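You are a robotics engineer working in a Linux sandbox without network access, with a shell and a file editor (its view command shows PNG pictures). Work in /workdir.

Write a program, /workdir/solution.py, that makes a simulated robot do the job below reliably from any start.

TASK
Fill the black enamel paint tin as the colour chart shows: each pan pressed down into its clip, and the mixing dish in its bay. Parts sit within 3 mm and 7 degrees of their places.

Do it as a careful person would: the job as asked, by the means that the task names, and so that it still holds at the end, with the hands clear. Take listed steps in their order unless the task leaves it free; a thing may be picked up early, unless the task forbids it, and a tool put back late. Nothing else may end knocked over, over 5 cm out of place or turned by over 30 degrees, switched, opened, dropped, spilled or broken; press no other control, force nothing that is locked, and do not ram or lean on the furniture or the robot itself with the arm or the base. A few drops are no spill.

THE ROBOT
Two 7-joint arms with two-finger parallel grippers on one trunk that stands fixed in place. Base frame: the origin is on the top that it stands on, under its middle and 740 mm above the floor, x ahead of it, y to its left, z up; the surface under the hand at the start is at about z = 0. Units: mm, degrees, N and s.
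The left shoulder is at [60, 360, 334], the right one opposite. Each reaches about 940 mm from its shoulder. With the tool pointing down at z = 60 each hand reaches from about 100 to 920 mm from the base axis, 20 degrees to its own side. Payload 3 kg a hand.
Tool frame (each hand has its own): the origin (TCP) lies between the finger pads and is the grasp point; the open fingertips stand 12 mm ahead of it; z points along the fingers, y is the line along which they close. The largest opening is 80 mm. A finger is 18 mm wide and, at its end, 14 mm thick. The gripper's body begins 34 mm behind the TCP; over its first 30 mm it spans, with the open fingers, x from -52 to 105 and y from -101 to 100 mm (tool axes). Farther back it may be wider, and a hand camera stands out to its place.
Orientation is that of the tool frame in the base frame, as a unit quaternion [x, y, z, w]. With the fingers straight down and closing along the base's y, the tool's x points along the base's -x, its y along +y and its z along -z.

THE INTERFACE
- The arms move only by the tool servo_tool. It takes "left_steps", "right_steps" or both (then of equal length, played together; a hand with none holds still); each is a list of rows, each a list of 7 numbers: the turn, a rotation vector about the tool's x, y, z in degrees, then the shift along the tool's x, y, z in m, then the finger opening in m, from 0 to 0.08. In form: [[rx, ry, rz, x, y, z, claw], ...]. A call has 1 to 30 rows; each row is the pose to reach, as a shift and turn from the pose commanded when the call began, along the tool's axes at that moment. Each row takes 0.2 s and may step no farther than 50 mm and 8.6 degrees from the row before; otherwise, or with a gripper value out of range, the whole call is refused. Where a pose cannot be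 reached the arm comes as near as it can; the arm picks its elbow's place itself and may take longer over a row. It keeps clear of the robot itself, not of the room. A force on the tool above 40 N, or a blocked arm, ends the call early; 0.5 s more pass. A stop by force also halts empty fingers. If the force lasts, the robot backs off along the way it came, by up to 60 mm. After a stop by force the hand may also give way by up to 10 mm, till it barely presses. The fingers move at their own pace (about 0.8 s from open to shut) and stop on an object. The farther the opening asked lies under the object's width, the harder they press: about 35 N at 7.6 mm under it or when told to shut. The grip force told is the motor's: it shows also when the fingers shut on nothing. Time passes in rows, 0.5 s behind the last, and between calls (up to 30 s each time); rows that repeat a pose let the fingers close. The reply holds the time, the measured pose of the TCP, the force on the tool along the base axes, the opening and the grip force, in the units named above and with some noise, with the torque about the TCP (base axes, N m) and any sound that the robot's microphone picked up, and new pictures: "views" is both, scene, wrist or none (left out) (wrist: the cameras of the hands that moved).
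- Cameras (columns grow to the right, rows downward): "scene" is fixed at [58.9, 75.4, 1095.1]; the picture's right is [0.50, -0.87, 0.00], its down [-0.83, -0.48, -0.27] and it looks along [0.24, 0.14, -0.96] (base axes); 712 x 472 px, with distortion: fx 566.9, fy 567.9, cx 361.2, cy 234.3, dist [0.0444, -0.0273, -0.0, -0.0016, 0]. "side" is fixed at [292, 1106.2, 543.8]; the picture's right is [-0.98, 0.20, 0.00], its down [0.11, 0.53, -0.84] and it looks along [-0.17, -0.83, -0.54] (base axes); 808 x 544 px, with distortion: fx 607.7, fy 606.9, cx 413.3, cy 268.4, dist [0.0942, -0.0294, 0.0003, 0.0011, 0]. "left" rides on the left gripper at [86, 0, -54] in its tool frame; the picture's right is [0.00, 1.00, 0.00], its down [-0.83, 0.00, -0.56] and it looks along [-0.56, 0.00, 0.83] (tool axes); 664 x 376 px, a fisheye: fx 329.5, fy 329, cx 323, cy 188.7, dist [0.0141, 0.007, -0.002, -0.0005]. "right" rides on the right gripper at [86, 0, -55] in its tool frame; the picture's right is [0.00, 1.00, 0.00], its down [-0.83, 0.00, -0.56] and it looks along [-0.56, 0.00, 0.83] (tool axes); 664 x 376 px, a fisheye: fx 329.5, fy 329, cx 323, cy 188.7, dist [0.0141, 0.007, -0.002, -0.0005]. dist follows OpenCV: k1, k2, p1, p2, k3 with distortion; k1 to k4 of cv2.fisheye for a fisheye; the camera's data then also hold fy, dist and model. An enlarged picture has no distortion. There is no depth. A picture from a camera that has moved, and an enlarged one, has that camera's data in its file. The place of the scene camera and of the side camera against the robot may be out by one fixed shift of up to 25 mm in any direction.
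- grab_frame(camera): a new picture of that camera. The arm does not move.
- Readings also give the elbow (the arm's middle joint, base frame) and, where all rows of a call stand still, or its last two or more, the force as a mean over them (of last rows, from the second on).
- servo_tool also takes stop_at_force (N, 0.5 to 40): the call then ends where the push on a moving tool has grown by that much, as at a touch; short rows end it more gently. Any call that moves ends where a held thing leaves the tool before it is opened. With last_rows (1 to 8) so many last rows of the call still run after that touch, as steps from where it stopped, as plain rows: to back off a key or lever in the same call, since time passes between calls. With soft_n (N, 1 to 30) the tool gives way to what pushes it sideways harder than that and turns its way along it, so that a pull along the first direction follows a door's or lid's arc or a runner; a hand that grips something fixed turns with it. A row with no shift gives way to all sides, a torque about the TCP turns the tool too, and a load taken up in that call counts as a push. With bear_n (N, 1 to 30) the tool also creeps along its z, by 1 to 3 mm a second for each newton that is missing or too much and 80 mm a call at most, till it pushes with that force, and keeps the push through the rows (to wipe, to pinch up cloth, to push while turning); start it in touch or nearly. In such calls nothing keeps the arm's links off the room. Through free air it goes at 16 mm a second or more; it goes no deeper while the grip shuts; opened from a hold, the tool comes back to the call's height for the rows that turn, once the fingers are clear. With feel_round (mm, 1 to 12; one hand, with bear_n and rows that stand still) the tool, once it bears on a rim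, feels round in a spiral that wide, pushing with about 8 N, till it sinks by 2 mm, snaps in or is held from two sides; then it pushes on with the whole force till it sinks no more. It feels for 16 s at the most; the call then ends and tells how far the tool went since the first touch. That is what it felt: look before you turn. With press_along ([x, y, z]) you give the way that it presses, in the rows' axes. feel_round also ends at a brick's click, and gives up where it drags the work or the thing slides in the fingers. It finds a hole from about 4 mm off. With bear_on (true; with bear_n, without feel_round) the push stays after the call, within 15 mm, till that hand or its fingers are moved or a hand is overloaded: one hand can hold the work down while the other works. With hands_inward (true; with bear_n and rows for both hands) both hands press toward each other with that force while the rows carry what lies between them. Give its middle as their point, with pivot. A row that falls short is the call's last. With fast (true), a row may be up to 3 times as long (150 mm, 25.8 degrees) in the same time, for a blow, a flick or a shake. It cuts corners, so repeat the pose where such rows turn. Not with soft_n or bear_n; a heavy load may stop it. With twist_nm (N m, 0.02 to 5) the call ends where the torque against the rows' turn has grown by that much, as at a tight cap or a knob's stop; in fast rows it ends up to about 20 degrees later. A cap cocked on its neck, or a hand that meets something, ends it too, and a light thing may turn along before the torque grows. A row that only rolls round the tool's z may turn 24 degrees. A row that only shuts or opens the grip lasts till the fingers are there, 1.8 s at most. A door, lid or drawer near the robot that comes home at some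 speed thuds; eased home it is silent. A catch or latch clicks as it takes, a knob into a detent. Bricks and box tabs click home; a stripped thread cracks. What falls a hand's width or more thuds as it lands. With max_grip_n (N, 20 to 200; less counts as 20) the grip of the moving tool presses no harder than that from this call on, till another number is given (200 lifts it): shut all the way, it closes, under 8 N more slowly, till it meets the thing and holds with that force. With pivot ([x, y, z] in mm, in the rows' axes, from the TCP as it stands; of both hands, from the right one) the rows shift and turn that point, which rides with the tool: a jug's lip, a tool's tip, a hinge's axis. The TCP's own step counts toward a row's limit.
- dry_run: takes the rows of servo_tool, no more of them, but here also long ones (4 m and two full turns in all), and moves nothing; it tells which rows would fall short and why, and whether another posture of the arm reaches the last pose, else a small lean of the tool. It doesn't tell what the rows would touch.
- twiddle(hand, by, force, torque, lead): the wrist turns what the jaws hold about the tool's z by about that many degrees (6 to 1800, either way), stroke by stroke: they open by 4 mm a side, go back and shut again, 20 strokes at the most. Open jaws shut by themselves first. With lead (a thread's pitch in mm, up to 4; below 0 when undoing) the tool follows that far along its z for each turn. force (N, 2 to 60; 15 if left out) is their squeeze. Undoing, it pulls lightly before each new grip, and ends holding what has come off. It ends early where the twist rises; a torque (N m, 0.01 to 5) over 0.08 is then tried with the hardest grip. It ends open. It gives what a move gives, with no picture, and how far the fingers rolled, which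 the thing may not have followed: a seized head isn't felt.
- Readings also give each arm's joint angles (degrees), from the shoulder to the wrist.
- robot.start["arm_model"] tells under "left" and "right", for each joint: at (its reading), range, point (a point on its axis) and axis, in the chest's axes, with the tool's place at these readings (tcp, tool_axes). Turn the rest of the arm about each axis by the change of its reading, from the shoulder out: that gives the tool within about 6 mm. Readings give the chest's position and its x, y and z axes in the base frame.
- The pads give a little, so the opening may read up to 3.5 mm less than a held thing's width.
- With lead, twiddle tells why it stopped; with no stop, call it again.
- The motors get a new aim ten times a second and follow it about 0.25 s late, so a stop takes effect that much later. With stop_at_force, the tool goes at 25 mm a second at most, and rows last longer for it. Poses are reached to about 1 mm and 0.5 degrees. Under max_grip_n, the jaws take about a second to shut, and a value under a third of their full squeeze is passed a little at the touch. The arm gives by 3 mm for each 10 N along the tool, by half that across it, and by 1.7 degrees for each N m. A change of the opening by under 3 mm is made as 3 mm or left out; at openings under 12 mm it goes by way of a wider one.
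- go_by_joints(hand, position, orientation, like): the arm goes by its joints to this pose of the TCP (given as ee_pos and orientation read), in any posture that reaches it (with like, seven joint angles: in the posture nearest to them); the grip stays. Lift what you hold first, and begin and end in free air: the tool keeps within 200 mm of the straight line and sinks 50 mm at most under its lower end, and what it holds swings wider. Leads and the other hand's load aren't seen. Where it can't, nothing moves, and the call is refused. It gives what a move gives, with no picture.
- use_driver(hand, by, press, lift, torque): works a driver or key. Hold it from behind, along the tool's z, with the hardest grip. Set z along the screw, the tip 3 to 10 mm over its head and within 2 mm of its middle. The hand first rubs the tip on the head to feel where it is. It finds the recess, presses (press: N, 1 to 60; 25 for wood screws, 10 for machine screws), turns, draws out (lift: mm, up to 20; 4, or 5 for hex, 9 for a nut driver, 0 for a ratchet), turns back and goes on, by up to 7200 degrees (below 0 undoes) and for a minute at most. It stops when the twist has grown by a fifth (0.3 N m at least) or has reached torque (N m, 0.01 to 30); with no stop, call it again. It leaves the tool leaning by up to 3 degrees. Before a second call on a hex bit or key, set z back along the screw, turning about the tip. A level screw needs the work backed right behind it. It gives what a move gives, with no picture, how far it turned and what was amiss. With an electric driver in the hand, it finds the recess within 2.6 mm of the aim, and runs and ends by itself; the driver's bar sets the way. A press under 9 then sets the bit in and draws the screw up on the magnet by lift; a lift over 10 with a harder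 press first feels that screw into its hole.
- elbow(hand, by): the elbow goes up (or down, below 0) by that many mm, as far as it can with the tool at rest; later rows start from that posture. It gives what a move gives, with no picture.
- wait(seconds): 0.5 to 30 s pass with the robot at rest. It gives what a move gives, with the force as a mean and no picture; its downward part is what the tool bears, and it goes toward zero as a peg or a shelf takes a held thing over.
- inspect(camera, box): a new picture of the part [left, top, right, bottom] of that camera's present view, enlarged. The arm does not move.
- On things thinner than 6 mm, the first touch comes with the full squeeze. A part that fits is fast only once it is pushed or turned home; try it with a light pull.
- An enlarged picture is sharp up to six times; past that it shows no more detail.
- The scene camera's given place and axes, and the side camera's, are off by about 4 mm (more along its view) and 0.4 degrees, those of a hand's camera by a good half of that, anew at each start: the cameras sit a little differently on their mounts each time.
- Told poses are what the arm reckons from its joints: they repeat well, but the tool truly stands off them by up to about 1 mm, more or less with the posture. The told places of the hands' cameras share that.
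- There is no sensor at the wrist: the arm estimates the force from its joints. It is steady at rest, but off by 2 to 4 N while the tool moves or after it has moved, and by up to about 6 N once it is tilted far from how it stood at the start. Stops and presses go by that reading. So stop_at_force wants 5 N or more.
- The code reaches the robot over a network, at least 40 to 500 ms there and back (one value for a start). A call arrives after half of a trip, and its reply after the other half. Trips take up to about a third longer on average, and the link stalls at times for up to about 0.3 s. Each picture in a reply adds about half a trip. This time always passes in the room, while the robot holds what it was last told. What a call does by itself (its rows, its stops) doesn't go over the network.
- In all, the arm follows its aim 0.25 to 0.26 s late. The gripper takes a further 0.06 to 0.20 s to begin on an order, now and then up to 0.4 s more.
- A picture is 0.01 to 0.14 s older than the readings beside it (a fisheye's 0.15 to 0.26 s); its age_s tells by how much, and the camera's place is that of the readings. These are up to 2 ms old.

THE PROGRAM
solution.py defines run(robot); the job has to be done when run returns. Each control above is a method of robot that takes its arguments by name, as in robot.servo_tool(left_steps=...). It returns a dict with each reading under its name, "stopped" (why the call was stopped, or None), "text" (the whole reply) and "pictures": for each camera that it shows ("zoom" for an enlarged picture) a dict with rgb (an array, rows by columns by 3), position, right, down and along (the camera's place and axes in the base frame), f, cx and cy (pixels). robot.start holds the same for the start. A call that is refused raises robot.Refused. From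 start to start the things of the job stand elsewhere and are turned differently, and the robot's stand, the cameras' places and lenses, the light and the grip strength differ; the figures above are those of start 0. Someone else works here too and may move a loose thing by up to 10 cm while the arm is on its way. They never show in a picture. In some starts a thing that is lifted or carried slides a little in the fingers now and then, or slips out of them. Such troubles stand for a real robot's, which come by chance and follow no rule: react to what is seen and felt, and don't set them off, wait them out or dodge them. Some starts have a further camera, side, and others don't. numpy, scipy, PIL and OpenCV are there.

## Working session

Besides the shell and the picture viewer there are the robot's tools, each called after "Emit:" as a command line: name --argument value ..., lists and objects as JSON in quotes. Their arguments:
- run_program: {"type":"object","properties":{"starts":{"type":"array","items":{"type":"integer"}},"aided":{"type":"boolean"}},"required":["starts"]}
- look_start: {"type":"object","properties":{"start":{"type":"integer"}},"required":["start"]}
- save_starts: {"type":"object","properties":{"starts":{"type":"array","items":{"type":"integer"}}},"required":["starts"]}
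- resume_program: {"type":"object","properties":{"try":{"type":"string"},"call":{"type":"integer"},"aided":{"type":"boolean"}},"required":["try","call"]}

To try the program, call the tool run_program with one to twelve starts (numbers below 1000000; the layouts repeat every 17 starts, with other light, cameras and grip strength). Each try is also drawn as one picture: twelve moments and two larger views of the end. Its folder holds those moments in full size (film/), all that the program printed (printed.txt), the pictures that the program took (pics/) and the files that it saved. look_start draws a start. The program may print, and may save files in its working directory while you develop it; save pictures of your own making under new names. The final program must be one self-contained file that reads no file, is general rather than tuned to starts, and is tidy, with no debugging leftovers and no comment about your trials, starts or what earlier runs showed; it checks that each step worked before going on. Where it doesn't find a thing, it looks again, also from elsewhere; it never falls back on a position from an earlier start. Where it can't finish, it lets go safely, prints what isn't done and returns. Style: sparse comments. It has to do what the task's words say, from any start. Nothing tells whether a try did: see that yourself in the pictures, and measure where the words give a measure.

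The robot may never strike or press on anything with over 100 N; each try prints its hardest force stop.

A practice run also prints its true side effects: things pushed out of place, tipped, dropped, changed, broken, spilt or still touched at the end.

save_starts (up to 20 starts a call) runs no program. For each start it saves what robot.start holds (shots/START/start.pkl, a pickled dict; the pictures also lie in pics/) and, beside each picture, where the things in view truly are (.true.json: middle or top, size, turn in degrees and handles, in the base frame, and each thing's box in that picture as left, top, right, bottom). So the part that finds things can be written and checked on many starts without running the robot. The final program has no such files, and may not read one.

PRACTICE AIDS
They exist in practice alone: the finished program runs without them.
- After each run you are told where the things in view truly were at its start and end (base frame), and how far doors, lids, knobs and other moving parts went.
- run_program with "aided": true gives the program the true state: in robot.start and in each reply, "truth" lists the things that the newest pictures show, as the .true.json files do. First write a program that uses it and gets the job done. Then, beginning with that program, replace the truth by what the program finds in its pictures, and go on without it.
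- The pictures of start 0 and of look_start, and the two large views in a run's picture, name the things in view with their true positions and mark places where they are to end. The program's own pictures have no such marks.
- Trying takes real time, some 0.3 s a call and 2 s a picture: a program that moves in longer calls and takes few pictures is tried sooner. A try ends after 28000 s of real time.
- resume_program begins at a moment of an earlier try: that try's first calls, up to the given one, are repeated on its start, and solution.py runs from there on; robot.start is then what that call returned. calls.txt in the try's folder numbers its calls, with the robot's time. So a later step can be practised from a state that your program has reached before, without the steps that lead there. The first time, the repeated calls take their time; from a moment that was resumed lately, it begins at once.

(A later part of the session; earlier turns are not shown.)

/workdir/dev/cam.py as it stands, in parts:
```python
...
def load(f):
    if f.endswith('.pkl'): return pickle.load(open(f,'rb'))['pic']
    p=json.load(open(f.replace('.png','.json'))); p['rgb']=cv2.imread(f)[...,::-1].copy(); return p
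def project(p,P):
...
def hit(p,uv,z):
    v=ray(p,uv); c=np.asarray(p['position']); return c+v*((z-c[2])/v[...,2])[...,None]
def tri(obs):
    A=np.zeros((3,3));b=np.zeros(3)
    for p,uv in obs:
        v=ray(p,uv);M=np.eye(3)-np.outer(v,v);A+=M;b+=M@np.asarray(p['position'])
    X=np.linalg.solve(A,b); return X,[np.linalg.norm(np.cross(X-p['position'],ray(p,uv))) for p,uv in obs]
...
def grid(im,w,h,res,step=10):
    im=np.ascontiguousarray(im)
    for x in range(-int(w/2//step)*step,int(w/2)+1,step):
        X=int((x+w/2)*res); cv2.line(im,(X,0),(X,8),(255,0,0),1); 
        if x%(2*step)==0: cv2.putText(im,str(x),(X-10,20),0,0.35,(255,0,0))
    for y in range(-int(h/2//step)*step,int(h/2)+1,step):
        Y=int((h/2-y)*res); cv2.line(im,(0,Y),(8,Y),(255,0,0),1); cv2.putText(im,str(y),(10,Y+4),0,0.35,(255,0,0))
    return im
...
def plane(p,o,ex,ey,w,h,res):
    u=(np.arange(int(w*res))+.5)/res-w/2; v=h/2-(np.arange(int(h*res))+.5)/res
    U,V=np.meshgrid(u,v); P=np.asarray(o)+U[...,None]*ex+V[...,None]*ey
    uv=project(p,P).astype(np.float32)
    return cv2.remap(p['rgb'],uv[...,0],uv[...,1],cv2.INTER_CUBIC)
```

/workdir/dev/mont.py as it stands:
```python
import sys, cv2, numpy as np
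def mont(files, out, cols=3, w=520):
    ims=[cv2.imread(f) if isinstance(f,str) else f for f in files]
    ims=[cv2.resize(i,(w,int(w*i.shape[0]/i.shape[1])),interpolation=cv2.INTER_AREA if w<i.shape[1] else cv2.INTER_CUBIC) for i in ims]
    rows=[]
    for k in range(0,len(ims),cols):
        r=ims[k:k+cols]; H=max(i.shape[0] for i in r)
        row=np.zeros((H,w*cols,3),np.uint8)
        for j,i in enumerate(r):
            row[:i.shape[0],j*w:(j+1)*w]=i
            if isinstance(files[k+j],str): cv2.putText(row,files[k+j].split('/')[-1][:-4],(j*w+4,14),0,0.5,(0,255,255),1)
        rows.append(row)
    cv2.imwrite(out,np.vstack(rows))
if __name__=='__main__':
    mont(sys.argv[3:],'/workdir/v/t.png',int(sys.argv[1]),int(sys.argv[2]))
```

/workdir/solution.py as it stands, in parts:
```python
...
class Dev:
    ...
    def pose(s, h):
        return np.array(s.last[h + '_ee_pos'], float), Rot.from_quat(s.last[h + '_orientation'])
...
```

Emit:
run_program --starts '[0]'

```text
start 0: the program crashed; ended at 15 s after 10 calls; force stops 0; side effects: none; picture: runs/006_start0/film.png
truly, at the start (base frame, mm): black enamel paint tin middle [301.0, 264.0, 11.0], turned -97.0 degrees; lemon watercolour pan middle [371.0, 437.0, 6.0], turned -129.0 degrees; orange watercolour pan middle [387.0, 541.0, 6.0], turned 117.0 degrees; scarlet watercolour pan middle [348.0, 63.0, 12.0], turned -91.0 degrees; rose watercolour pan middle [382.0, 592.0, 6.0], turned -86.0 degrees; violet watercolour pan middle [226.0, -80.0, 12.0], turned -26.0 degrees; cobalt watercolour pan middle [174.0, -173.0, 6.0], turned -64.0 degrees; sky watercolour pan middle [448.0, 95.0, 6.0], turned -129.0 degrees; teal watercolour pan middle [108.0, 605.0, 6.0], turned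 -154.0 degrees; lime watercolour pan middle [236.0, 562.0, 12.0], turned -33.0 degrees; forest watercolour pan middle [537.0, -60.0, 6.0], turned -81.0 degrees; ochre watercolour pan middle [258.0, 679.0, 6.0], turned 36.0 degrees; sienna watercolour pan middle [422.0, 441.0, 6.0], turned -78.0 degrees; maroon watercolour pan middle [83.0, -21.0, 6.0], turned -144.0 degrees; grey watercolour pan middle [229.0, 507.0, 12.0], turned -160.0 degrees; black watercolour pan middle [270.0, -196.0, 6.0], turned -174.0 degrees
truly, at the end (base frame, mm): black enamel paint tin middle [301.0, 264.0, 11.0], turned -97.0 degrees; lemon watercolour pan middle [371.0, 437.0, 6.0], turned -129.0 degrees; orange watercolour pan middle [387.0, 541.0, 6.0], turned 117.0 degrees; scarlet watercolour pan middle [348.0, 63.0, 12.0], turned -91.0 degrees; rose watercolour pan middle [382.0, 592.0, 6.0], turned -86.0 degrees; violet watercolour pan middle [226.0, -80.0, 12.0], turned -26.0 degrees; cobalt watercolour pan middle [174.0, -173.0, 6.0], turned -64.0 degrees; sky watercolour pan middle [448.0, 95.0, 6.0], turned -129.0 degrees; teal watercolour pan middle [108.0, 605.0, 6.0], turned -154.0 degrees; lime watercolour pan middle [236.0, 562.0, 12.0], turned -33.0 degrees; forest watercolour pan middle [537.0, -60.0, 6.0], turned -81.0 degrees; ochre watercolour pan middle [258.0, 679.0, 6.0], turned 36.0 degrees; sienna watercolour pan middle [422.0, 441.0, 6.0], turned -78.0 degrees; maroon watercolour pan middle [83.0, -21.0, 6.0], turned -144.0 degrees; grey watercolour pan middle [229.0, 507.0, 12.0], turned -160.0 degrees; black watercolour pan middle [270.0, -196.0, 6.0], turned -174.0 degrees
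left go [330. 560. 200.] -> [330.3, 559.6, 199.5] F [-0.8, 0.1, 0.6] w 79.9 0.1 stop None j [-41.4, -28.0, 10.9, 171.7, -40.6, 29.2, 7.3] t 1.6
   gj [249.6, 699.4, 349.7] [-20.9, -35.8, -35.4, 143.9, -21.2, 67.9, -102.8] 5.4 None
   gj [200.3, -9.6, 150.0] [61.9, -3.9, 1.0, 153.2, 26.8, 43.2, -138.7] 10.6 None
   gj [199.5, 100.9, 130.0] [64.0, 15.1, 5.3, 130.0, 15.9, 50.9, -147.5] 12.4 None
   gj [180.2, -0.1, 59.8] [59.9, 12.4, 8.5, 151.6, 36.9, 28.7, -146.0] 14.1 None
Traceback (most recent call last):
  File "solution.py", line 88, in run
    gj(d, K, h, p, down(yaw, -20), [60, 0, 0, 150, 0, 30, -110]); d.grab(h, f'p{k}')
    ~~^^^^^^^^^^^^^^^^^^^^^^^^^^^^^^^^^^^^^^^^^^^^^^^^^^^^^^^^^^
  File "solution.py", line 66, in gj
    d.last = L = d.r.go_by_joints(hand=h, position=[float(x) for x in p], orientation=R.as_quat().tolist(), like=q.tolist())
                 ~~~~~~~~~~~~~~~~^^^^^^^^^^^^^^^^^^^^^^^^^^^^^^^^^^^^^^^^^^^^^^^^^^^^^^^^^^^^^^^^^^^^^^^^^^^^^^^^^^^^^^^^^^^
Refused: it found no way there; nothing moved
```

```bash
cd /workdir; R=$(ls -d runs/* | tail -1); cut -c1-150 $R/printed.txt; python3 - $R <<'E'
import sys; sys.path.insert(0,'dev')
from cam import *
from mont import mont
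from scipy.spatial.transform import Rotation as Rot
R=sys.argv[1]; ims=[]
pic=load(R+'/c0.pkl')
P = np.array([330, 560, 200.])
v = pic['position'] - (P + [0, -30, 50]); v /= np.linalg.norm(v)
z = np.array([0, 0, -1.]); z -= v * (z @ v); z /= np.linalg.norm(z)
M=np.array([np.cross(v, z), v, z]).T
im=grid(plane(pic,P-60*M[:,2],M[:,0],-M[:,2],260,180,2.55),260,180,2.55)
mont([im[...,::-1].copy()]+[f'{R}/p{k}.png' for k in range(4)],'v/t.png',2,664)
E
```

```text
left go [330. 560. 200.] -> [330.3, 559.6, 199.5] F [-0.8, 0.1, 0.6] w 79.9 0.1 stop None j [-41.4, -28.0, 10.9, 171.7, -40.6, 29.2, 7.3] t 1.6
   gj [249.6, 699.4, 349.7] [-20.9, -35.8, -35.4, 143.9, -21.2, 67.9, -102.8] 5.4 None
   gj [200.3, -9.6, 150.0] [61.9, -3.9, 1.0, 153.2, 26.8, 43.2, -138.7] 10.6 None
   gj [199.5, 100.9, 130.0] [64.0, 15.1, 5.3, 130.0, 15.9, 50.9, -147.5] 12.4 None
   gj [180.2, -0.1, 59.8] [59.9, 12.4, 8.5, 151.6, 36.9, 28.7, -146.0] 14.1 None
Traceback (most recent call last):
  File "solution.py", line 88, in run
    gj(d, K, h, p, down(yaw, -20), [60, 0, 0, 150, 0, 30, -110]); d.grab(h, f'p{k}')
    ~~^^^^^^^^^^^^^^^^^^^^^^^^^^^^^^^^^^^^^^^^^^^^^^^^^^^^^^^^^^
  File "solution.py", line 66, in gj
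    d.last = L = d.r.go_by_joints(hand=h, position=[float(x) for x in p], orientation=R.as_quat().tolist(), like=q.tolist())
                 ~~~~~~~~~~~~~~~~^^^^^^^^^^^^^^^^^^^^^^^^^^^^^^^^^^^^^^^^^^^^^^^^^^^^^^^^^^^^^^^^^^^^^^^^^^^^^^^^^^^^^^^^^^^
Refused: it found no way there; nothing moved[ WARN:0@0.238] global loadsave.cpp:275 findDecoder imread_('runs/006_start0/p3.png'): can't open/read file: check file path/integrity
Traceback (most recent call last):
  File "<stdin>", line 12, in <module>
  File "/workdir/dev/mont.py", line 4, in mont
    ims=[cv2.resize(i,(w,int(w*i.shape[0]/i.shape[1])),interpolation=cv2.INTER_AREA if w<i.shape[1] else cv2.INTER_CUBIC) for i in ims]
                               ^^^^^^^
AttributeError: 'NoneType' object has no attribute 'shape'
```

View /workdir/v/t.png

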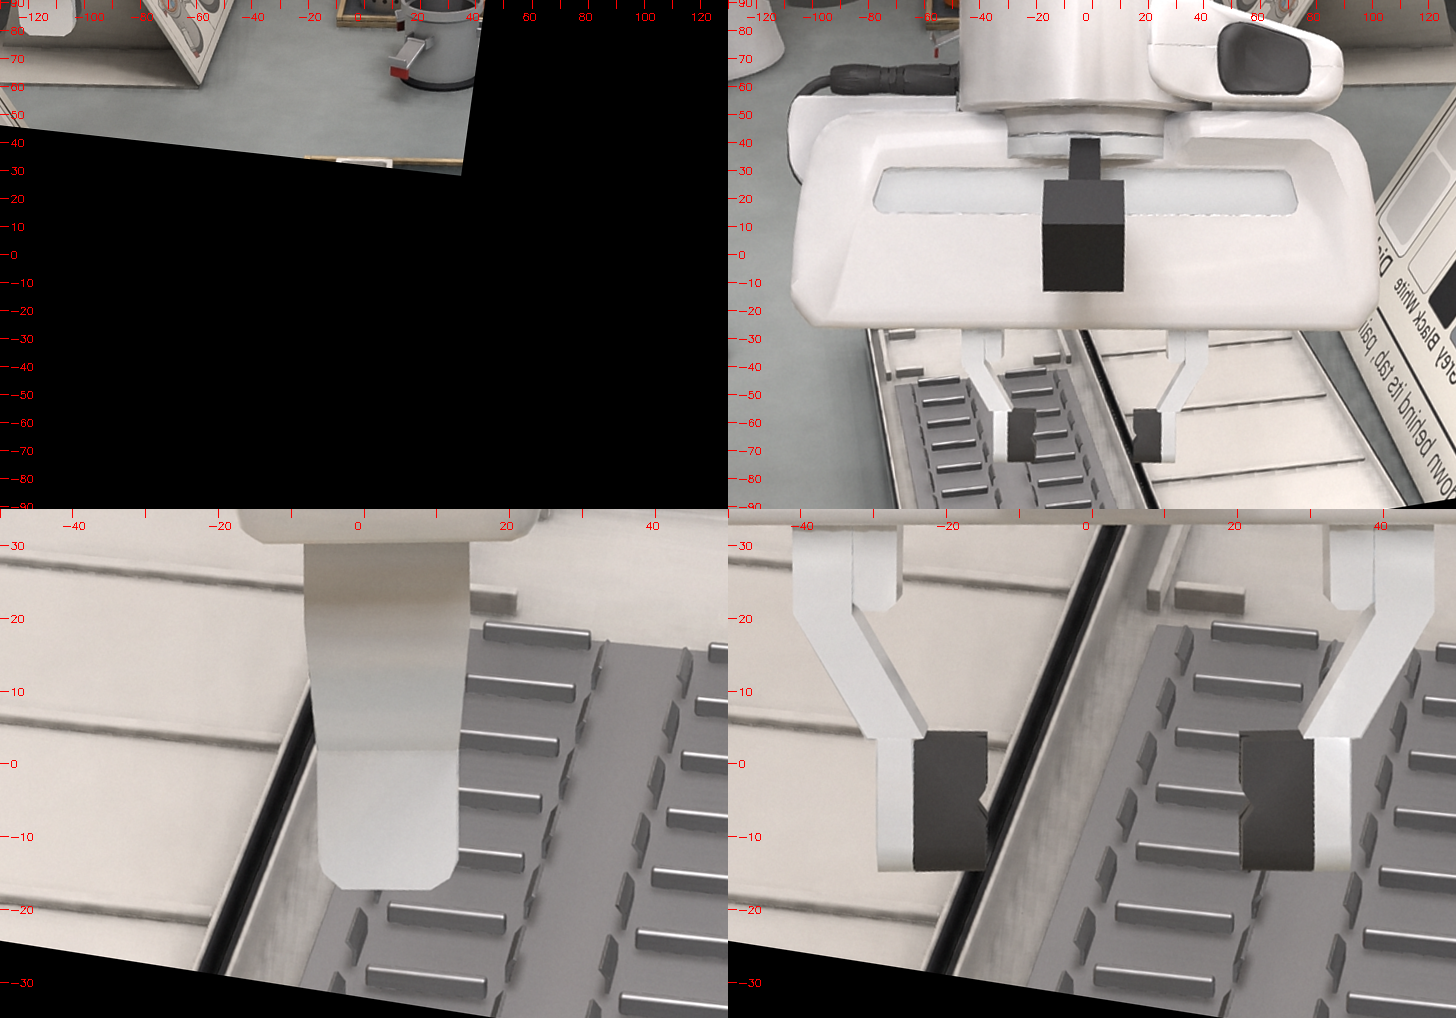

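```bash
cd /workdir; R=runs/006_start0; python3 - $R <<'E'
import sys; sys.path.insert(0,'dev')
from cam import *
from mont import mont
from scipy.spatial.transform import Rotation as Rot
R=sys.argv[1]; ims=[]
pic=load(R+'/c0.pkl')
P = np.array([330, 560, 200.])
v = pic['position'] - (P + [0, -30, 50]); v /= np.linalg.norm(v)
z = np.array([0, 0, -1.]); z -= v * (z @ v); z /= np.linalg.norm(z)
M=np.array([np.cross(v, z), v, z]).T
im=grid(plane(pic,P-60*M[:,2],M[:,0],-M[:,2],260,180,2.55),260,180,2.55)
mont([im[...,::-1].copy()]+[f'{R}/p{k}.png' for k in range(3)],'v/t.png',2,664)
E
```

```text
(no output)
```

View /workdir/v/t.png

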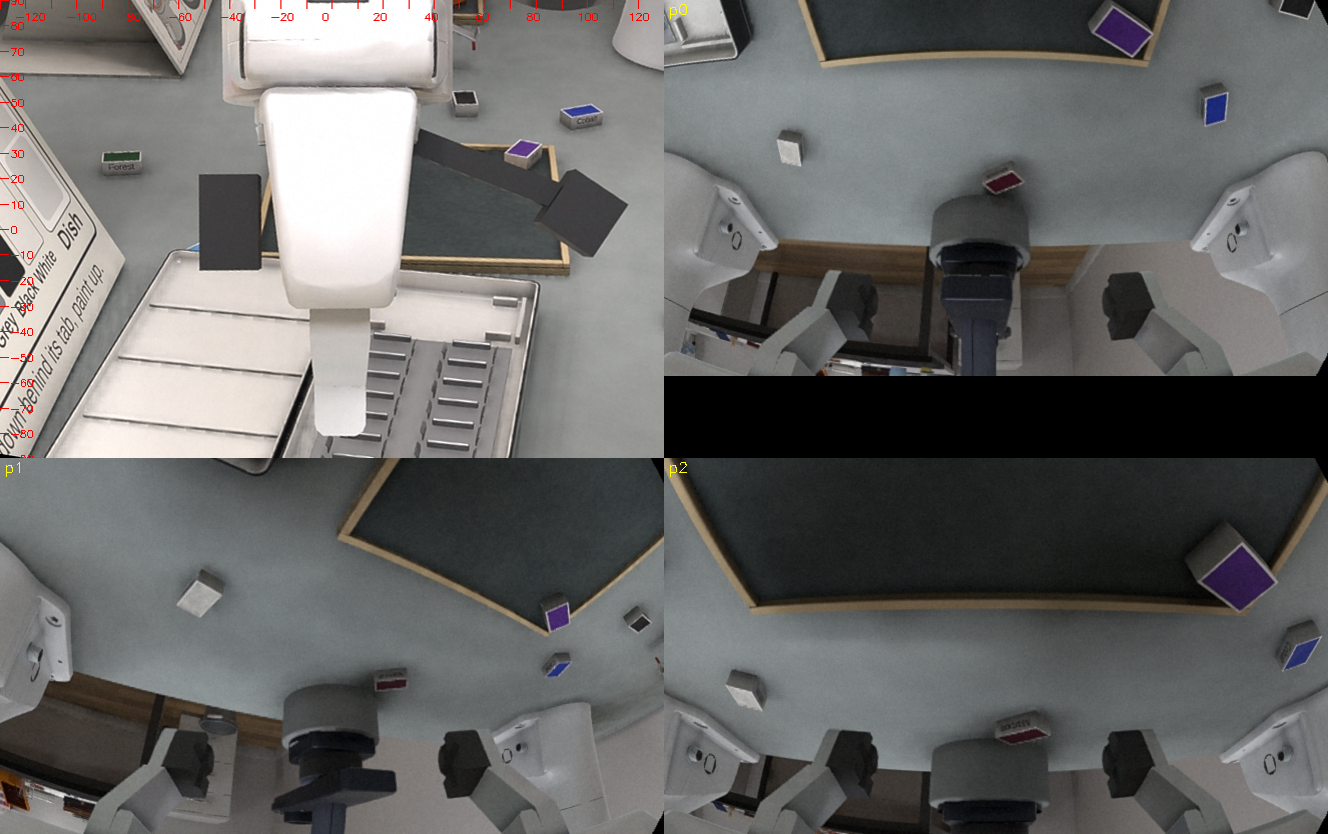

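```bash
cd /workdir; python3 - <<'E'
import sys; sys.path.insert(0,'dev')
from cam import *
R='runs/006_start0/'
p0,p1,p2=[load(R+f'p{k}.pkl') for k in range(3)]
for a,b in (((280,277),(342,315)),((346,276),(392,311)),((278,300),(340,339)),((347,299),(394,335))):
    print(tri([(p0,a),(p1,b)]))
print('foot',hit(p0,(316,195),0),hit(p1,(331,226),0),hit(p2,(326,283),0))
print(hit(p0,(270,212),0),hit(p0,(363,212),0))
# chart from start pictures
l=load('shots/0/pics/000_left.png'); r=load('shots/0/pics/000_right.png'); s=load('shots/0/pics/000_side.png'); c=load('shots/0/pics/000_scene.png')
print('chart foot',hit(l,(348,129),0),hit(l,(75,127),0),hit(r,(355,107),0),hit(s,(112,421),0),hit(s,(183,226),0))
print('top right',tri([(l,(20,312)),(s,(36,92))]))
print('lime',tri([(l,(335,170)),(s,(82,375))]), 'lemon',tri([(l,(331,315)),(c,(316,0))]))
print('wall',hit(l,(400,240),0),hit(l,(600,238),0),hit(r,(250,260),0))
E
```

```text
(array([68.83616185, 23.72766911, 89.24680535]), [np.float64(1.7982832666333133), np.float64(1.7982832666333126)])
(array([ 65.65163548, -25.46983222,  84.11601426]), [np.float64(0.856167033671306), np.float64(0.8561670336713306)])
(array([ 66.63172475,  24.59628117, 107.17354935]), [np.float64(2.475399102968839), np.float64(2.4753991029688587)])
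(array([ 66.32321397, -25.50247162, 103.89865214]), [np.float64(0.5481304894577002), np.float64(0.5481304894576976)])
foot [49.28329641 -1.47324372  0.        ] [45.89456934 20.78266233  0.        ] [44.92360329 -1.46388914  0.        ]
[18.96653108 45.47940333  0.        ] [ 19.22622136 -47.84664152   0.        ]
chart foot [531.45134688 518.25847315   0.        ] [ 5.08565679e+02  9.36611744e+01 -5.68434189e-14] [507.4825434   98.83711664   0.        ] [537.07318581 526.62346505   0.        ] [512.96517835  41.82972991   0.        ]
top right (array([663.18084459,  72.756152  , 253.19811044]), [np.float64(7.136408450215789), np.float64(7.1364084502156615)])
lime (array([562.26157578, 499.87491784,  53.14343536]), [np.float64(0.7398353607915276), np.float64(0.7398353607913487)]) lemon (array([611.85105734, 489.93863174, 225.56555352]), [np.float64(3.2789015799428776), np.float64(3.2789015799428043)])
wall [732.61260843 615.34390107   0.        ] [ 761.57218474 1104.10319316    0.        ] [724.58613585 -33.49083241   0.        ]
```

```bash
cd /workdir; mkdir -p src
cat > src/00_head.py <<'E'
"""Fills the paint tin as the colour chart shows. Units: mm, degrees, N; all places in the base frame."""
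from dataclasses import dataclass, field
from itertools import product

import cv2
import numpy as np
from scipy import ndimage
from scipy.optimize import linear_sum_assignment
from scipy.spatial.transform import Rotation

UP = np.array([0.0, 0.0, 1.0])


def turn(axis, angle):
    return Rotation.from_euler(axis, angle, degrees=True).as_matrix()


def pointing_down(yaw, lean=0.0, roll=0.0):
    """Tool axes that close along yaw + 90; a positive lean lifts the hand's camera."""
    return turn('z', yaw) @ np.diag([-1.0, 1.0, -1.0]) @ turn('y', lean) @ turn('x', roll)


def yaw_of(R):
    return np.degrees(np.arctan2(R[1, 0], R[0, 0]))


def wrap(angle, period=360.0):
    return (angle + period / 2) % period - period / 2


def norm(v):
    return np.linalg.norm(v, axis=-1)


E
cat > src/10_body.py <<'E'
# ---------------------------------------------------------------- the robot's shape and reach

def beads(a, b, radius, gap=0.8):
    a, b = np.array(a, float), np.array(b, float)
    count = int(np.ceil(norm(b - a) / (gap * radius))) + 1
    return [[*p, radius] for p in np.linspace(a, b, count)]


# Links 1 to 6 as capsules, with the arm stretched straight up from its foot.
LINKS = [
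    (1, (0, 0, 170), (0, 0, 250), 58), (1, (0, -20, 270), (0, -72, 333), 57),
    (2, (0, 20, 333), (0, 72, 333), 57), (2, (0, 45, 385), (0, 0, 445), 56), (2, (0, 0, 490), (0, 0, 490), 57),
    (3, (0, 0, 535), (0, 0, 575), 57), (3, (40, 30, 612), (82, 56, 649), 55),
    (4, (82, -56, 649), (40, -30, 688), 55), (4, (0, 0, 725), (0, 0, 765), 56),
    (5, (0, 0, 800), (0, 25, 835), 54), (5, (0, 65, 875), (0, 92, 985), 36), (5, (0, 40, 1033), (0, 82, 1033), 48),
    (6, (0, 0, 1033), (-45, 0, 1033), 47), (6, (-88, 0, 995), (-88, 0, 1045), 47)]
HAND = np.array(
    beads((0, 0, -165), (0, 0, -135), 45) + beads((0, 35, -128), (0, 62, -128), 33)
    + beads((0, -72, -92), (0, 72, -92), 29) + beads((0, -80, -68), (0, 80, -68), 23)
    + beads((0, -85, -52), (0, 85, -52), 18) + beads((-10, -93, -43), (-10, 93, -43), 9, 2.5)
    + beads((10, -93, -43), (10, 93, -43), 9, 2.5) + beads((0, -88, -108), (0, -60, -118), 18)
    + [[-45, y, z, 8] for y in (-8, 8) for z in (-55, -68, -80)]
    + beads((40, 0, -95), (72, 0, -80), 9) + [[92, 0, -69, 21]])
FINGER = np.array(
    [[x, y, z, 1] for x, z in ((-5.5, 11), (0, 11), (5.5, 11), (-8.3, 8), (8.3, 8), (-8.3, -6), (8.3, -6))
     for y in (1, 7.5, 14)] + [[x, 14, -13, 6] for x in (-4, 4)] + [[0, 17, -27, 11]], float)


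def hand_balls(opening):
    finger = FINGER + [0, opening / 2, 0, 0]
    return np.concatenate([HAND, finger, finger * [1, -1, 1, 1]])


class Solid:
    """A box with rounded upright edges."""

    def __init__(self, centre, size, R=np.eye(3), rounding=0.0, margin=0.0):
        self.centre, self.half, self.R = np.array(centre, float), np.array(size) / 2, R
        self.rounding, self.margin = rounding, margin

    def distance(self, points):
        d = np.abs((points - self.centre) @ self.R) - self.half + [self.rounding, self.rounding, 0]
        flat = norm(np.maximum(d[..., :2], 0)) + np.minimum(d[..., :2].max(-1), 0) - self.rounding
        outside = np.hypot(np.maximum(flat, 0), np.maximum(d[..., 2], 0))
        return outside + np.minimum(np.maximum(flat, d[..., 2]), 0) - self.margin


class Arm:
    def __init__(self, name, model, chest):
        self.name = name
        self.low, self.high = np.array(model['range'], float).T
        self.points = np.array(model['point']) + chest
        self.axes = np.array(model['axis']) / norm(np.array(model['axis']))[:, None]
        self.tcp = np.array(model['tcp']) + chest
        self.tool_axes = Rotation.from_matrix(np.array(model['tool_axes']).T).as_matrix()
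        R, t = self.frames(-np.array([model['at']], float))
        self.tcp, self.tool_axes = R[7][0] @ self.tcp + t[7][0], R[7][0] @ self.tool_axes
        self.points = np.array([R[i][0] @ self.points[i] + t[i][0] for i in range(7)])
        self.axes = np.array([R[i][0] @ self.axes[i] for i in range(7)])
        self.foot = self.points[0] * [1, 1, 0]
        self.sense = np.sign(self.axes[0, 2])
        balls = [(link, ball) for link, a, b, radius in LINKS for ball in beads(a, b, radius)]
        self.link = np.array([link for link, _ in balls])
        self.body = np.array([ball for _, ball in balls]) + [*self.foot, 0]

    def frames(self, q):
        R, t = [np.tile(np.eye(3), (len(q), 1, 1))], [np.zeros((len(q), 3))]
        for i in range(7):
            step = Rotation.from_rotvec(np.radians(q[:, i, None]) * self.axes[i]).as_matrix()
            t.append(t[-1] + np.einsum('nij,nj->ni', R[-1], self.points[i] - step @ self.points[i]))
            R.append(R[-1] @ step)
        return R, t

    def tool(self, q):
        R, t = self.frames(np.atleast_2d(q))
        return R[7] @ self.tcp + t[7], R[7] @ self.tool_axes

    def balls(self, q):
        R, t = self.frames(q)
        return np.stack([R[link] @ ball[:3] + t[link] for link, ball in zip(self.link, self.body)], 1)

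    def slack(self, q):
        return np.minimum(q - self.low, self.high - q)

    def solve(self, place, axes, q, rounds=60, ease=1.0):
        """Damped inverse kinematics for a batch of poses, easing the joints off their limits."""
        q = np.clip(np.array(q, float), self.low + 2, self.high - 2)
        for k in range(rounds + 1):
            R, t = self.frames(q)
            tcp = R[7] @ self.tcp + t[7]
            twist = Rotation.from_matrix(axes @ (R[7] @ self.tool_axes).transpose(0, 2, 1)).as_rotvec()
            error = np.concatenate([place - tcp, 250 * twist], 1)
            if k == rounds:
                return q, (norm(error) < 0.5) & (self.slack(q).min(1) > 1.9)
            about = np.stack([R[i] @ self.axes[i] for i in range(7)], 1)
            through = np.stack([R[i] @ self.points[i] + t[i] for i in range(7)], 1)
            J = np.radians(np.concatenate([np.cross(about, tcp[:, None] - through), 250 * about], 2))
            away = np.exp((self.low - q) / 7) - np.exp((q - self.high) / 7)
            push = 6 * ease * away * (k < rounds - 8)
            weighted = J / (1 + 30 * away ** 2)[..., None]
            system = J.transpose(0, 2, 1) @ weighted + 0.03 * np.eye(6)
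            error -= np.einsum('nji,nj->ni', J, push)
            step = (weighted @ np.linalg.solve(system, error[..., None]))[..., 0] + push
            step *= np.minimum(1, 15 / (np.abs(step).max(1, keepdims=True) + 1e-9))
            q = np.clip(q + step, self.low + 2, self.high - 2)

    def postures(self, place, axes):
        """Joint solutions from several elbow swings; gives them with the index of their pose."""
        place, axes = np.array(place, float), np.array(axes)
        wrist = place - 200 * axes[:, :, 2] - self.foot
        bearing = self.sense * np.degrees(np.arctan2(wrist[:, 1], wrist[:, 0]))
        seeds = []
        for swing in (0, 45, -45, 85, -85):
            q = np.tile([swing, 15 + abs(swing) / 5, -swing, 140, swing, 35, 0.0], (len(place), 1))
            q[:, 0] = wrap(q[:, 0] + bearing)
            tool = self.tool(q)[1]
            left = Rotation.from_matrix(tool.transpose(0, 2, 1) @ axes).as_quat()
            roll = np.degrees(2 * np.arctan2(left[:, 2], left[:, 3])) * np.sign(self.axes[6] @ self.tool_axes[:, 2])
            middle = (self.low[6] + self.high[6]) / 2
            q[:, 6] = middle + wrap(roll - middle)
            seeds.append(q)
        index = np.tile(np.arange(len(place)), len(seeds))
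        q, ok = self.solve(place[index], axes[index], np.concatenate(seeds))
        return q[ok], index[ok]

    def strain(self, q):
        near_limit = (40 * np.exp(-self.slack(q) / 5)).sum(1)
        stretched = 30 * np.exp((27 - q[:, 3]) / 8)
        return near_limit + stretched + (np.abs(q[:, 2]) + np.abs(q[:, 4])) / 25


def fixtures(arms):
    """The camera post and the arms' feet."""
    solids = [Solid((0, 0, 28), (94, 94, 56), rounding=47), Solid((0, 0, 70), (72, 72, 36), rounding=30),
              Solid((-12, 0, 96), (160, 52, 22))]
    for arm in arms:
        solids += [Solid(arm.foot + [0, 0, 20], (144, 144, 40), rounding=72),
                   Solid(arm.foot + [0, 0, 70], (130, 130, 140), rounding=65),
                   Solid(arm.foot + [-65, 0, 50], (170, 150, 100), rounding=40),
                   Solid(arm.foot + [-55, 0, 7], (200, 190, 14), rounding=25)]
    return solids


E
cat > dev/ov.py <<'E'
import sys; sys.path.insert(0,'/workdir/dev')
from cam import *
def loadsrc(upto='99'):
    import glob
    ns={'__name__':'sol'}
    import types; m=types.ModuleType('sol'); sys.modules['sol']=m
    src=''.join(open(f).read() for f in sorted(glob.glob('/workdir/src/*.py')) if f.split('/')[-1][:2]<=upto)
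    open('/tmp/sol_all.py','w').write(src)
    exec(compile(src,'/tmp/sol_all.py','exec'),m.__dict__); return m
def start(s): return pickle.load(open(f'/workdir/shots/{s}/start.pkl','rb'))
def truth(s):
    th={}
    for c in ['scene','right','left','side']:
        for t in json.load(open(f'/workdir/shots/{s}/pics/000_{c}.true.json'))['things']: th[t['name'].split()[0] if 'pan' in t['name'] else 'tin']=t
    return th
E
python3 - <<'E'
import sys; sys.path.insert(0,'dev')
from ov import *
from mont import mont
S=loadsrc(); out=[]
for s,cam in ((7,'side'),(14,'scene'),(0,'side'),(5,'scene')):
    st=start(s); p=st['pictures'][cam]; im=np.ascontiguousarray(p['rgb'][...,::-1])
    arms=[S.Arm(h,st['arm_model'][h],np.array(st['chest position'])) for h in ('left','right')]
    for a in arms:
        q=np.array([st[a.name+'_joint angles']]); P,R=a.tool(q); hb=S.hand_balls(80)
        B=np.concatenate([np.c_[a.balls(q)[0],a.body[:,3]],np.c_[P[0]+hb[:,:3]@R[0].T,hb[:,3]]])
        m=np.zeros(im.shape[:2],np.uint8)
        for b in B:
            v=b[:3]-p['position']
            if v@p['along']<80: continue
            e1=np.cross(v,[.3,.2,1]); e1/=np.linalg.norm(e1); e2=np.cross(v,e1); e2/=np.linalg.norm(e2); t=np.linspace(0,6.28,24)[:,None]
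            cv2.fillPoly(m,[project(p,b[:3]+b[3]*(e1*np.cos(t)+e2*np.sin(t))).astype(np.int32)],255)
        cv2.drawContours(im,cv2.findContours(m,cv2.RETR_LIST,cv2.CHAIN_APPROX_NONE)[0],-1,(0,0,255),1)
    for so in S.fixtures(arms):
        t=np.radians(np.arange(0,360,6)+3); d=np.c_[np.cos(t),np.sin(t)]
        xy=np.sign(d)*(so.half[:2]-so.rounding)+d*so.rounding
        for z in (-1,1): cv2.polylines(im,[project(p,so.centre+np.c_[xy,np.full(len(t),z*so.half[2])]).astype(np.int32)],True,(0,200,0),1)
    out.append(im)
mont(out,'v/t.png',2,780)
for s in range(17):
    st=start(s); print(s,st['pictures']['scene']['position'],st['pictures']['side']['position'],end=' | ')
E
```

```text
0 [  58.9   75.4 1095.1] [ 292.  1106.2  543.8] | 1 [ 5.2600e+01 -2.0000e-01  1.0212e+03] [108.4 955.5 512.8] | 2 [  62.4  -51.4 1037.6] [410.5 995.4 431.8] | 3 [ 119.8  130.4 1077.5] [-1229.   2332.1   784.9] | 4 [ 170.4  112.  1088.4] [ 35.8 888.2 445.8] | 5 [-97.4  29.  865.1] [ 608.9 1033.6  341.9] | 6 [  48.   68. 1074.] [144.4 993.5 528.8] | 7 [  28.8  207.2 1096.1] [567.5 879.  438.1] | 8 [ 101.7   83.6 1093. ] [-364.   671.8  652.3] | 9 [  65.6  -16.3 1065.7] [ 525.6 1089.2  451.4] | 10 [  98.3  -37.8 1034.6] [  47.1 1067.3  508.7] | 11 [-107.2  106.2 1053.8] [567.7 825.5 432.2] | 12 [ 488.6 -507.2  726.1] [-62.6 998.5 726.3] | 13 [ -42.1   42.6 1073.3] [ 302.9 1009.2  537.5] | 14 [  67.4  645.8 1384.9] [-102.7 1150.1  377.6] | 15 [  58.6   69.9 1155.3] [ 544.7 1385.   543.8] | 16 [ 139.1   70.1 1090.2] [-252.2 1276.6  409.7] | 
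```

View /workdir/v/t.png

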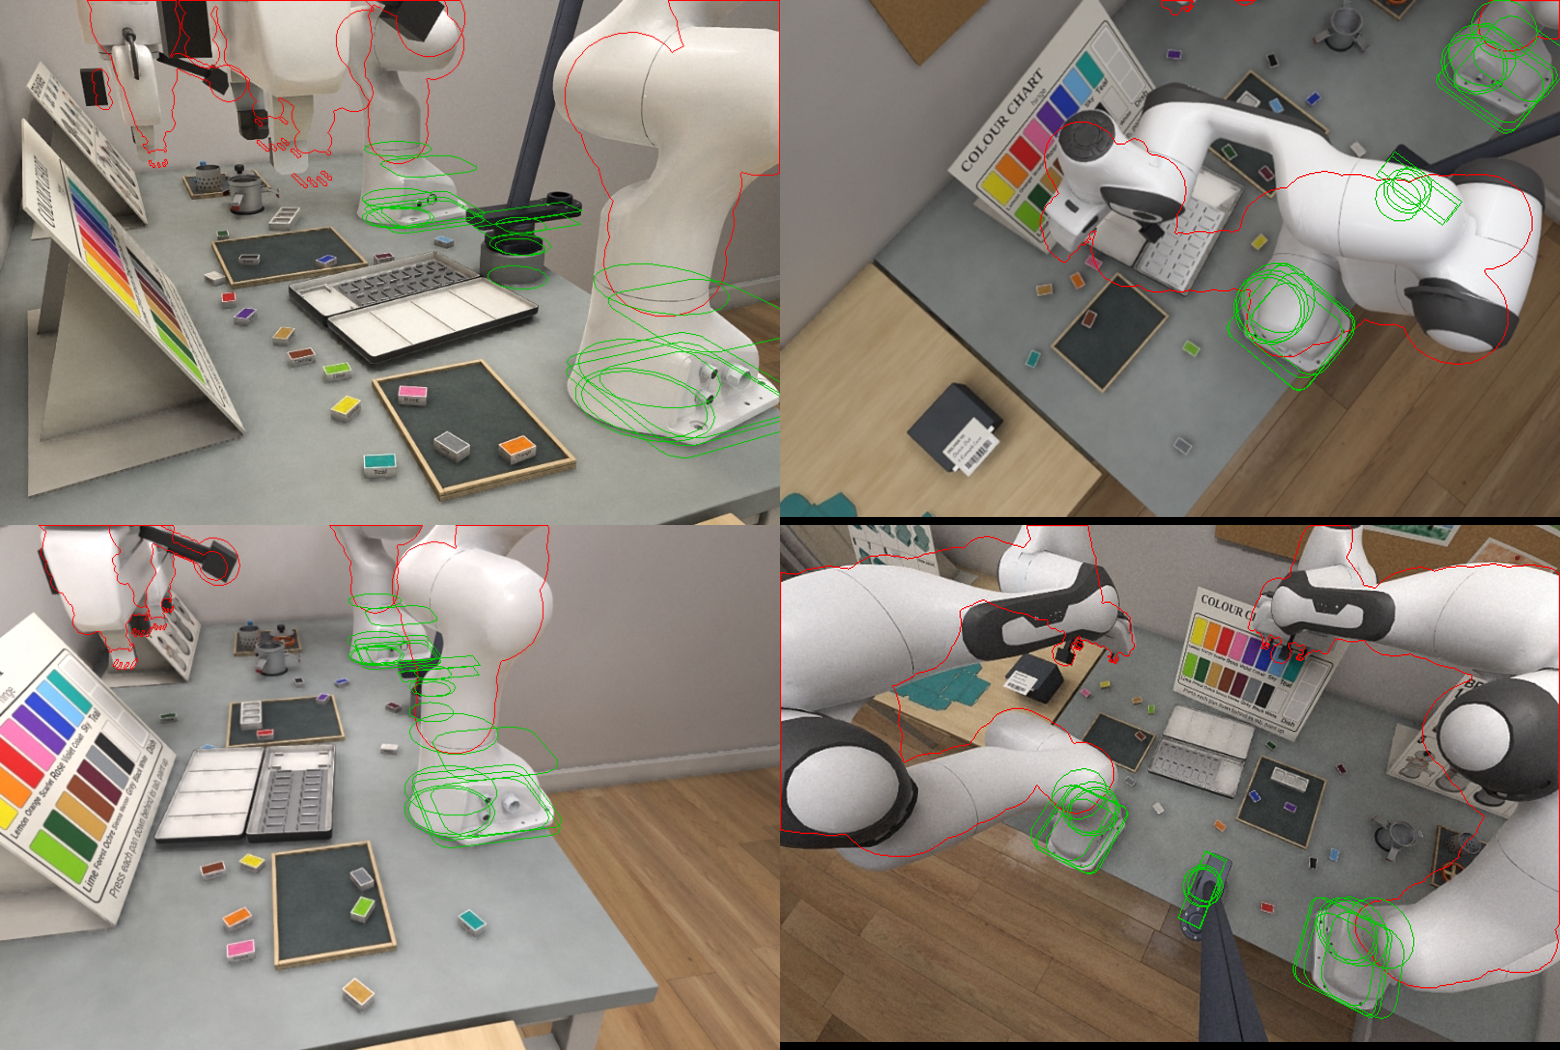

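```bash
cd /workdir; python3 - <<'E'
import sys; sys.path.insert(0,'dev')
from ov import *
def y0(p,uv):
    v=ray(p,uv); c=p['position']; return (c+v*(-c[1]/v[1])).round()
p=start(7)['pictures']['side']
for uv in ((1342-808,205),(1360-808,205),(1384-808,2),(1413-808,2)): print(y0(p,uv))
p=start(3)['pictures']['side']
for uv in ((502,275),(547,90),(552,35),(540,42)): print(y0(p,uv))
E
sed -i 's/self.body = np.array(\[ball for _, ball in balls\]) + \[\*self.foot, 0\]/self.body = np.array([ball for _, ball in balls]) * [1, self.sense, 1, 1] + [*self.foot, 0]/; s/beads((0, 35, -128), (0, 62, -128), 33)/beads((0, -62, -128), (0, 62, -128), 33)/; s/ + beads((0, -88, -108), (0, -60, -118), 18)/ + [[0, y, -108, 18] for y in (-88, 88)]/' src/10_body.py
```

```text
[ 14.   0. 134.]
[-17.   0. 130.]
[-29.   0. 411.]
[-75.   0. 410.]
[-25.   0. 127.]
[-171.    0.  791.]
[-179.    0.  965.]
[-137.    0.  945.]
```

```bash
cd /workdir; python3 - <<'E'
s=open('src/10_body.py').read()
s=s.replace("""              Solid((-12, 0, 96), (160, 52, 22))]""","""              Solid((-12, 0, 96), (160, 52, 22)), Solid((-85, 0, 540), (50, 50, 900), turn('y', -11), 25)]""")
open('src/10_body.py','w').write(s)
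E
cat > src/20_room.py <<'E'
# ---------------------------------------------------------------- obstacles and ways round them

class Room:
    """What the arms must keep clear of."""

    def __init__(self, arms):
        self.arms = arms
        self.solids = {'fixtures': fixtures(arms.values())}
        self.joints = {}
        self.clutter = None

    def clearance(self, arm, q, opening, load=None, ignore=(), other=None):
        """The least distance to anything for each posture, up to 30 mm."""
        place, axes = arm.tool(q)
        hand = hand_balls(opening) if load is None else np.concatenate([hand_balls(opening), load])
        body = arm.balls(q)
        centres = np.concatenate([body, place[:, None] + hand[:, :3] @ axes.transpose(0, 2, 1)], 1)
        radius = np.concatenate([arm.body[:, 3], hand[:, 3]])
        link = np.concatenate([arm.link, np.full(len(hand), 7)])
        outer = link > 2
        points, size = centres[:, outer].reshape(-1, 3), np.tile(radius[outer] + 2 * (radius[outer] > 5), len(q))
        gap = np.minimum(points[:, 2] - size - 0.5, 30)
        low = np.flatnonzero(points[:, 2] - size < 60)
        for key, solids in self.solids.items():
            for solid in () if key in ignore else solids:
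                reach = np.abs(solid.R) @ solid.half + solid.margin + 30
                near = low if solid.centre[2] + reach[2] < 60 else np.arange(len(points))
                near = near[(np.abs(points[near] - solid.centre) < reach + size[near, None]).all(1)]
                gap[near] = np.minimum(gap[near], solid.distance(points[near]) - size[near])
        if self.clutter is not None:
            gap = np.minimum(gap, self.clutter.distance(points) - size)
        gap = gap.reshape(len(q), -1).min(1)

        def between(a, b, b_radius):
            mine = centres[:, a]
            square = (mine ** 2).sum(2)[..., None] + (b ** 2).sum(2)[:, None] - 2 * mine @ b.transpose(0, 2, 1)
            return (np.sqrt(np.maximum(square, 0)) - radius[a, None] - b_radius).min((1, 2))

        big = radius > 5
        gap = np.minimum(gap, between(big & (link >= 5), body[:, arm.link <= 2], arm.body[arm.link <= 2, 3]))
        forearm = (arm.link > 2) & (arm.body[:, 2] < 950)
        gap = np.minimum(gap, between(big & (link == 7), body[:, forearm], arm.body[forearm, 3]))
        mate = self.mate(arm)
        at = np.array([self.joints[mate.name] if other is None else other], float)
        place, axes = mate.tool(at)
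        theirs = np.concatenate([mate.balls(at)[0], place + HAND[:, :3] @ axes[0].T, place])
        return np.minimum(gap, between(big, theirs[None], np.r_[mate.body[:, 3], HAND[:, 3], 55] + 3))

    def mate(self, arm):
        return self.arms['left' if arm.name == 'right' else 'right']

    def route(self, arm, start, goal, opening, load=None, ignore=()):
        """Postures to pass from start to goal: level and low if that is clear, else higher, else searched for."""
        def gaps(q):
            return self.clearance(arm, q, opening, load, ignore)

        ends = np.array([start, goal])
        end_gaps, end_places = gaps(ends), arm.tool(ends)[0]

        def clear(path):
            q = np.concatenate([np.linspace(a, b, int(np.abs(b - a).max() / 1.5) + 2) for a, b in zip(path, path[1:])])
            away = norm(arm.tool(q)[0][:, None] - end_places)
            return (gaps(q) > np.minimum(9, (np.minimum(end_gaps, 9) - 1.5 + away / 12).min(1))).all()

        share = np.linspace(0, 1, int(np.abs(goal - start).max() / 50) + 2)
        even = start + share[:, None] * (goal - start)
        place, axes = arm.tool(even)
        place[:, 2] = np.interp(share, [0, 1], end_places[:, 2])
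        for lift in (0, 30, 70, 130, 220):
            q, ok = arm.solve(place + lift * UP, axes, even, 25, 0.3)
            inner = list(np.where(ok[:, None], q, even)[slice(1, -1) if lift == 0 else slice(None)])
            if clear([start, *inner, goal]):
                path = [start, *inner, goal]
                return path[1:] if load is not None and lift == 0 else shorten(path, clear)[1:]
        path = search(arm, start, goal, clear)
        return path and shorten(path, clear)[1:]


def shorten(path, clear):
    short, i = [path[0]], 0
    while i < len(path) - 1:
        i = next((j for j in range(len(path) - 1, i + 1, -1) if clear([path[i], path[j]])), i + 1)
        short.append(path[i])
    return short


def search(arm, start, goal, clear):
    """Grows a tree of postures from each end until they meet."""
    rng = np.random.default_rng(1)
    weight = np.array([1, 1, 0.7, 0.8, 0.4, 0.4, 0.25])
    trees = [[[start]], [[goal]]]

    def grow(tree, aim, reach):
        branch = min(tree, key=lambda b: norm((b[-1] - aim) * weight))
        share = min(1, reach / (norm((aim - branch[-1]) * weight) + 1e-6))
        step = branch[-1] + share * (aim - branch[-1])
        if not clear([branch[-1], step]):
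            return None
        tree.append(branch + [step])
        return tree[-1]

    for k in range(700):
        mine, theirs = trees[k % 2], trees[1 - k % 2]
        aim = start + rng.random() * (goal - start) + rng.normal(size=7) * rng.uniform(8, 45)
        branch = grow(mine, np.clip(aim, arm.low + 4, arm.high - 4), rng.uniform(5, 30))
        while branch and (joined := grow(theirs, branch[-1], 25)):
            if np.allclose(joined[-1], branch[-1]):
                path = branch + joined[-2::-1]
                return path[::-1] if k % 2 else path
    return None


E
cat > dev/feas.py <<'E'
import sys; sys.path.insert(0,'/workdir/dev')
from ov import *
import time
S=loadsrc('20')
PAD=np.array([[x,0,z] for x in np.arange(-9,9.1,.5) for z in np.arange(-7,12.1,.5) if abs(x)+z<=18.2])
def grip(c,top,yaw,lean,depth):
    R=S.pointing_down(yaw,lean); P=PAD@R.T; lo=P[:,2].min(); m=P[P[:,2]<lo+depth].mean(0)
    return np.array([c[0]-m[0],c[1]-m[1],top-depth-lo]),R
PARK={'left':[-80,-15,0,100,0,95,-45],'right':[-80,-15,0,100,0,95,-45]}
ORDER='lemon orange scarlet rose violet cobalt sky teal lime forest ochre sienna maroon grey black white'.split()
def options(room,arm,c,top,yaws,leans,depth,opening,ignore,other=None):
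    keys=[(y,l) for y in yaws for l in leans]
    poses=[grip(c,top,y,l,depth) for y,l in keys]; P=np.array([p for p,_ in poses]); R=np.array([r for _,r in poses])
    q,i=arm.postures(P,R)
    if not len(q): return []
    g=room.clearance(arm,q,opening,None,ignore,other); ok=g>0; q,i,g=q[ok],i[ok],g[ok]
    if not len(q): return []
    q2,ok=arm.solve(P[i]+12*S.UP-30*R[i][:,:,2],R[i],q,25,.3)
    g2=room.clearance(arm,q2,opening,None,ignore,other); ok&=(g2>0)&(np.abs(q2-q).max(1)<40)
    return [(keys[k],round(min(a,b)),qq.round()) for k,a,b,qq in zip(i[ok],g[ok],g2[ok],q[ok])]
if __name__=='__main__':
  for s in map(int,sys.argv[1:]):
    st=start(s); th=truth(s); t0=time.time()
    arms={h:S.Arm(h,st['arm_model'][h],np.array(st['chest position'])) for h in ('left','right')}
    room=S.Room(arms); room.joints=PARK
    tin=th['tin']; Rt=S.turn('z',tin['yaw']); ct=np.array(tin['centre'])
    room.solids['tin']=[S.Solid(ct+Rt@[0,63,0],(264,250,21),Rt,8,1)]
    for n,t in th.items():
        if n!='tin': room.solids[n]=[S.Solid(t['centre'],(19,30,12),S.turn('z',t['yaw']),0,1)]
    line=[]
    for k,n in enumerate(ORDER):
        c=ct+Rt@[-106.6+22.15*(k%8),25.3 if k<8 else -25.3,0]
        pl={h:{o[0][1] for o in options(room,a,c,20,[tin['yaw'],tin['yaw']+180],[0,-10,10,-20,20,30,40],6,35,('tin',))} for h,a in arms.items()}
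        if not (0 in pl['left'] or 0 in pl['right']): line.append(f"SLOT{k}{ {h[0]:sorted(v) for h,v in pl.items()} }")
        if n not in th: continue
        t=th[n]; top=t['centre'][2]+6
        pk={h:{o[0][1] for o in options(room,a,t['centre'],top,[t['yaw'],t['yaw']+180],[0,-10,10,-20,20,30,40],6,38,(n,))} for h,a in arms.items()}
        if any(pk[h]&pl[h] for h in arms): continue
        if any(pk.values()): line.append(f'{n}:stage'); continue
        pk={h:{o[0] for o in options(room,a,t['centre'],top,[t['yaw']+90*j for j in range(4)],[0,-10,10,-20,20,30,40,50,55],6,34,(n,),[-160,-15,0,100,0,95,-45])} for h,a in arms.items()}
        line.append(f"{n}{t['centre'][:2]}:"+('wide'+str({h[0]:sorted({l for _,l in v}) for h,v in pk.items()}) if any(pk.values()) else 'NONE'))
    print(s,round(time.time()-t0),'; '.join(line),flush=True)
E
export OMP_NUM_THREADS=1; (python3 dev/feas.py 0 1 2 3 4 5 6 7 8 > /tmp/a.txt 2>&1 &  python3 dev/feas.py 9 10 11 12 13 14 15 16 > /tmp/b.txt 2>&1; wait); cat /tmp/a.txt /tmp/b.txt
```

```text
0 4 sky[448.0, 95.0]:NONE
1 4 maroon[122.0, 54.0]:wide{'l': [-20, -10, 0, 30, 40, 50, 55], 'r': [-20, -10, 0, 30, 40, 50, 55]}
2 4 orange[76.0, 468.0]:NONE
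3 4 lime[164.0, 442.0]:wide{'l': [-10, 30, 40, 50, 55], 'r': []}; forest[293.0, -161.0]:wide{'l': [-20, -10, 0, 10, 20, 30, 40], 'r': [-20, -10, 0, 10, 20, 30, 40]}
4 4 
5 4 
6 4 
7 4 SLOT0{'l': [-20, 30, 40], 'r': [-20, 30, 40]}
8 4 
9 4 
10 4 
11 4 lemon[139.0, 433.0]:wide{'l': [-10, 40, 50, 55], 'r': []}
12 4 
13 4 
14 3 SLOT8{'l': [-20, -10, 10, 20, 30, 40], 'r': [-20, 20, 30, 40]}; SLOT9{'l': [-20, -10, 10, 20, 40], 'r': [-20, 20, 30, 40]}; SLOT10{'l': [-20, -10, 10, 20, 40], 'r': [-20, -10, 10, 20, 30, 40]}; SLOT11{'l': [-20, -10, 10, 20, 30], 'r': [-20, -10, 10, 20, 30, 40]}
15 4 lemon[122.0, 250.0]:wide{'l': [-10, 40], 'r': [-20, -10, 40]}
16 4 lemon[217.0, 337.0]:wide{'l': [40], 'r': [-20, -10, 0, 10, 20, 30, 40]}
```

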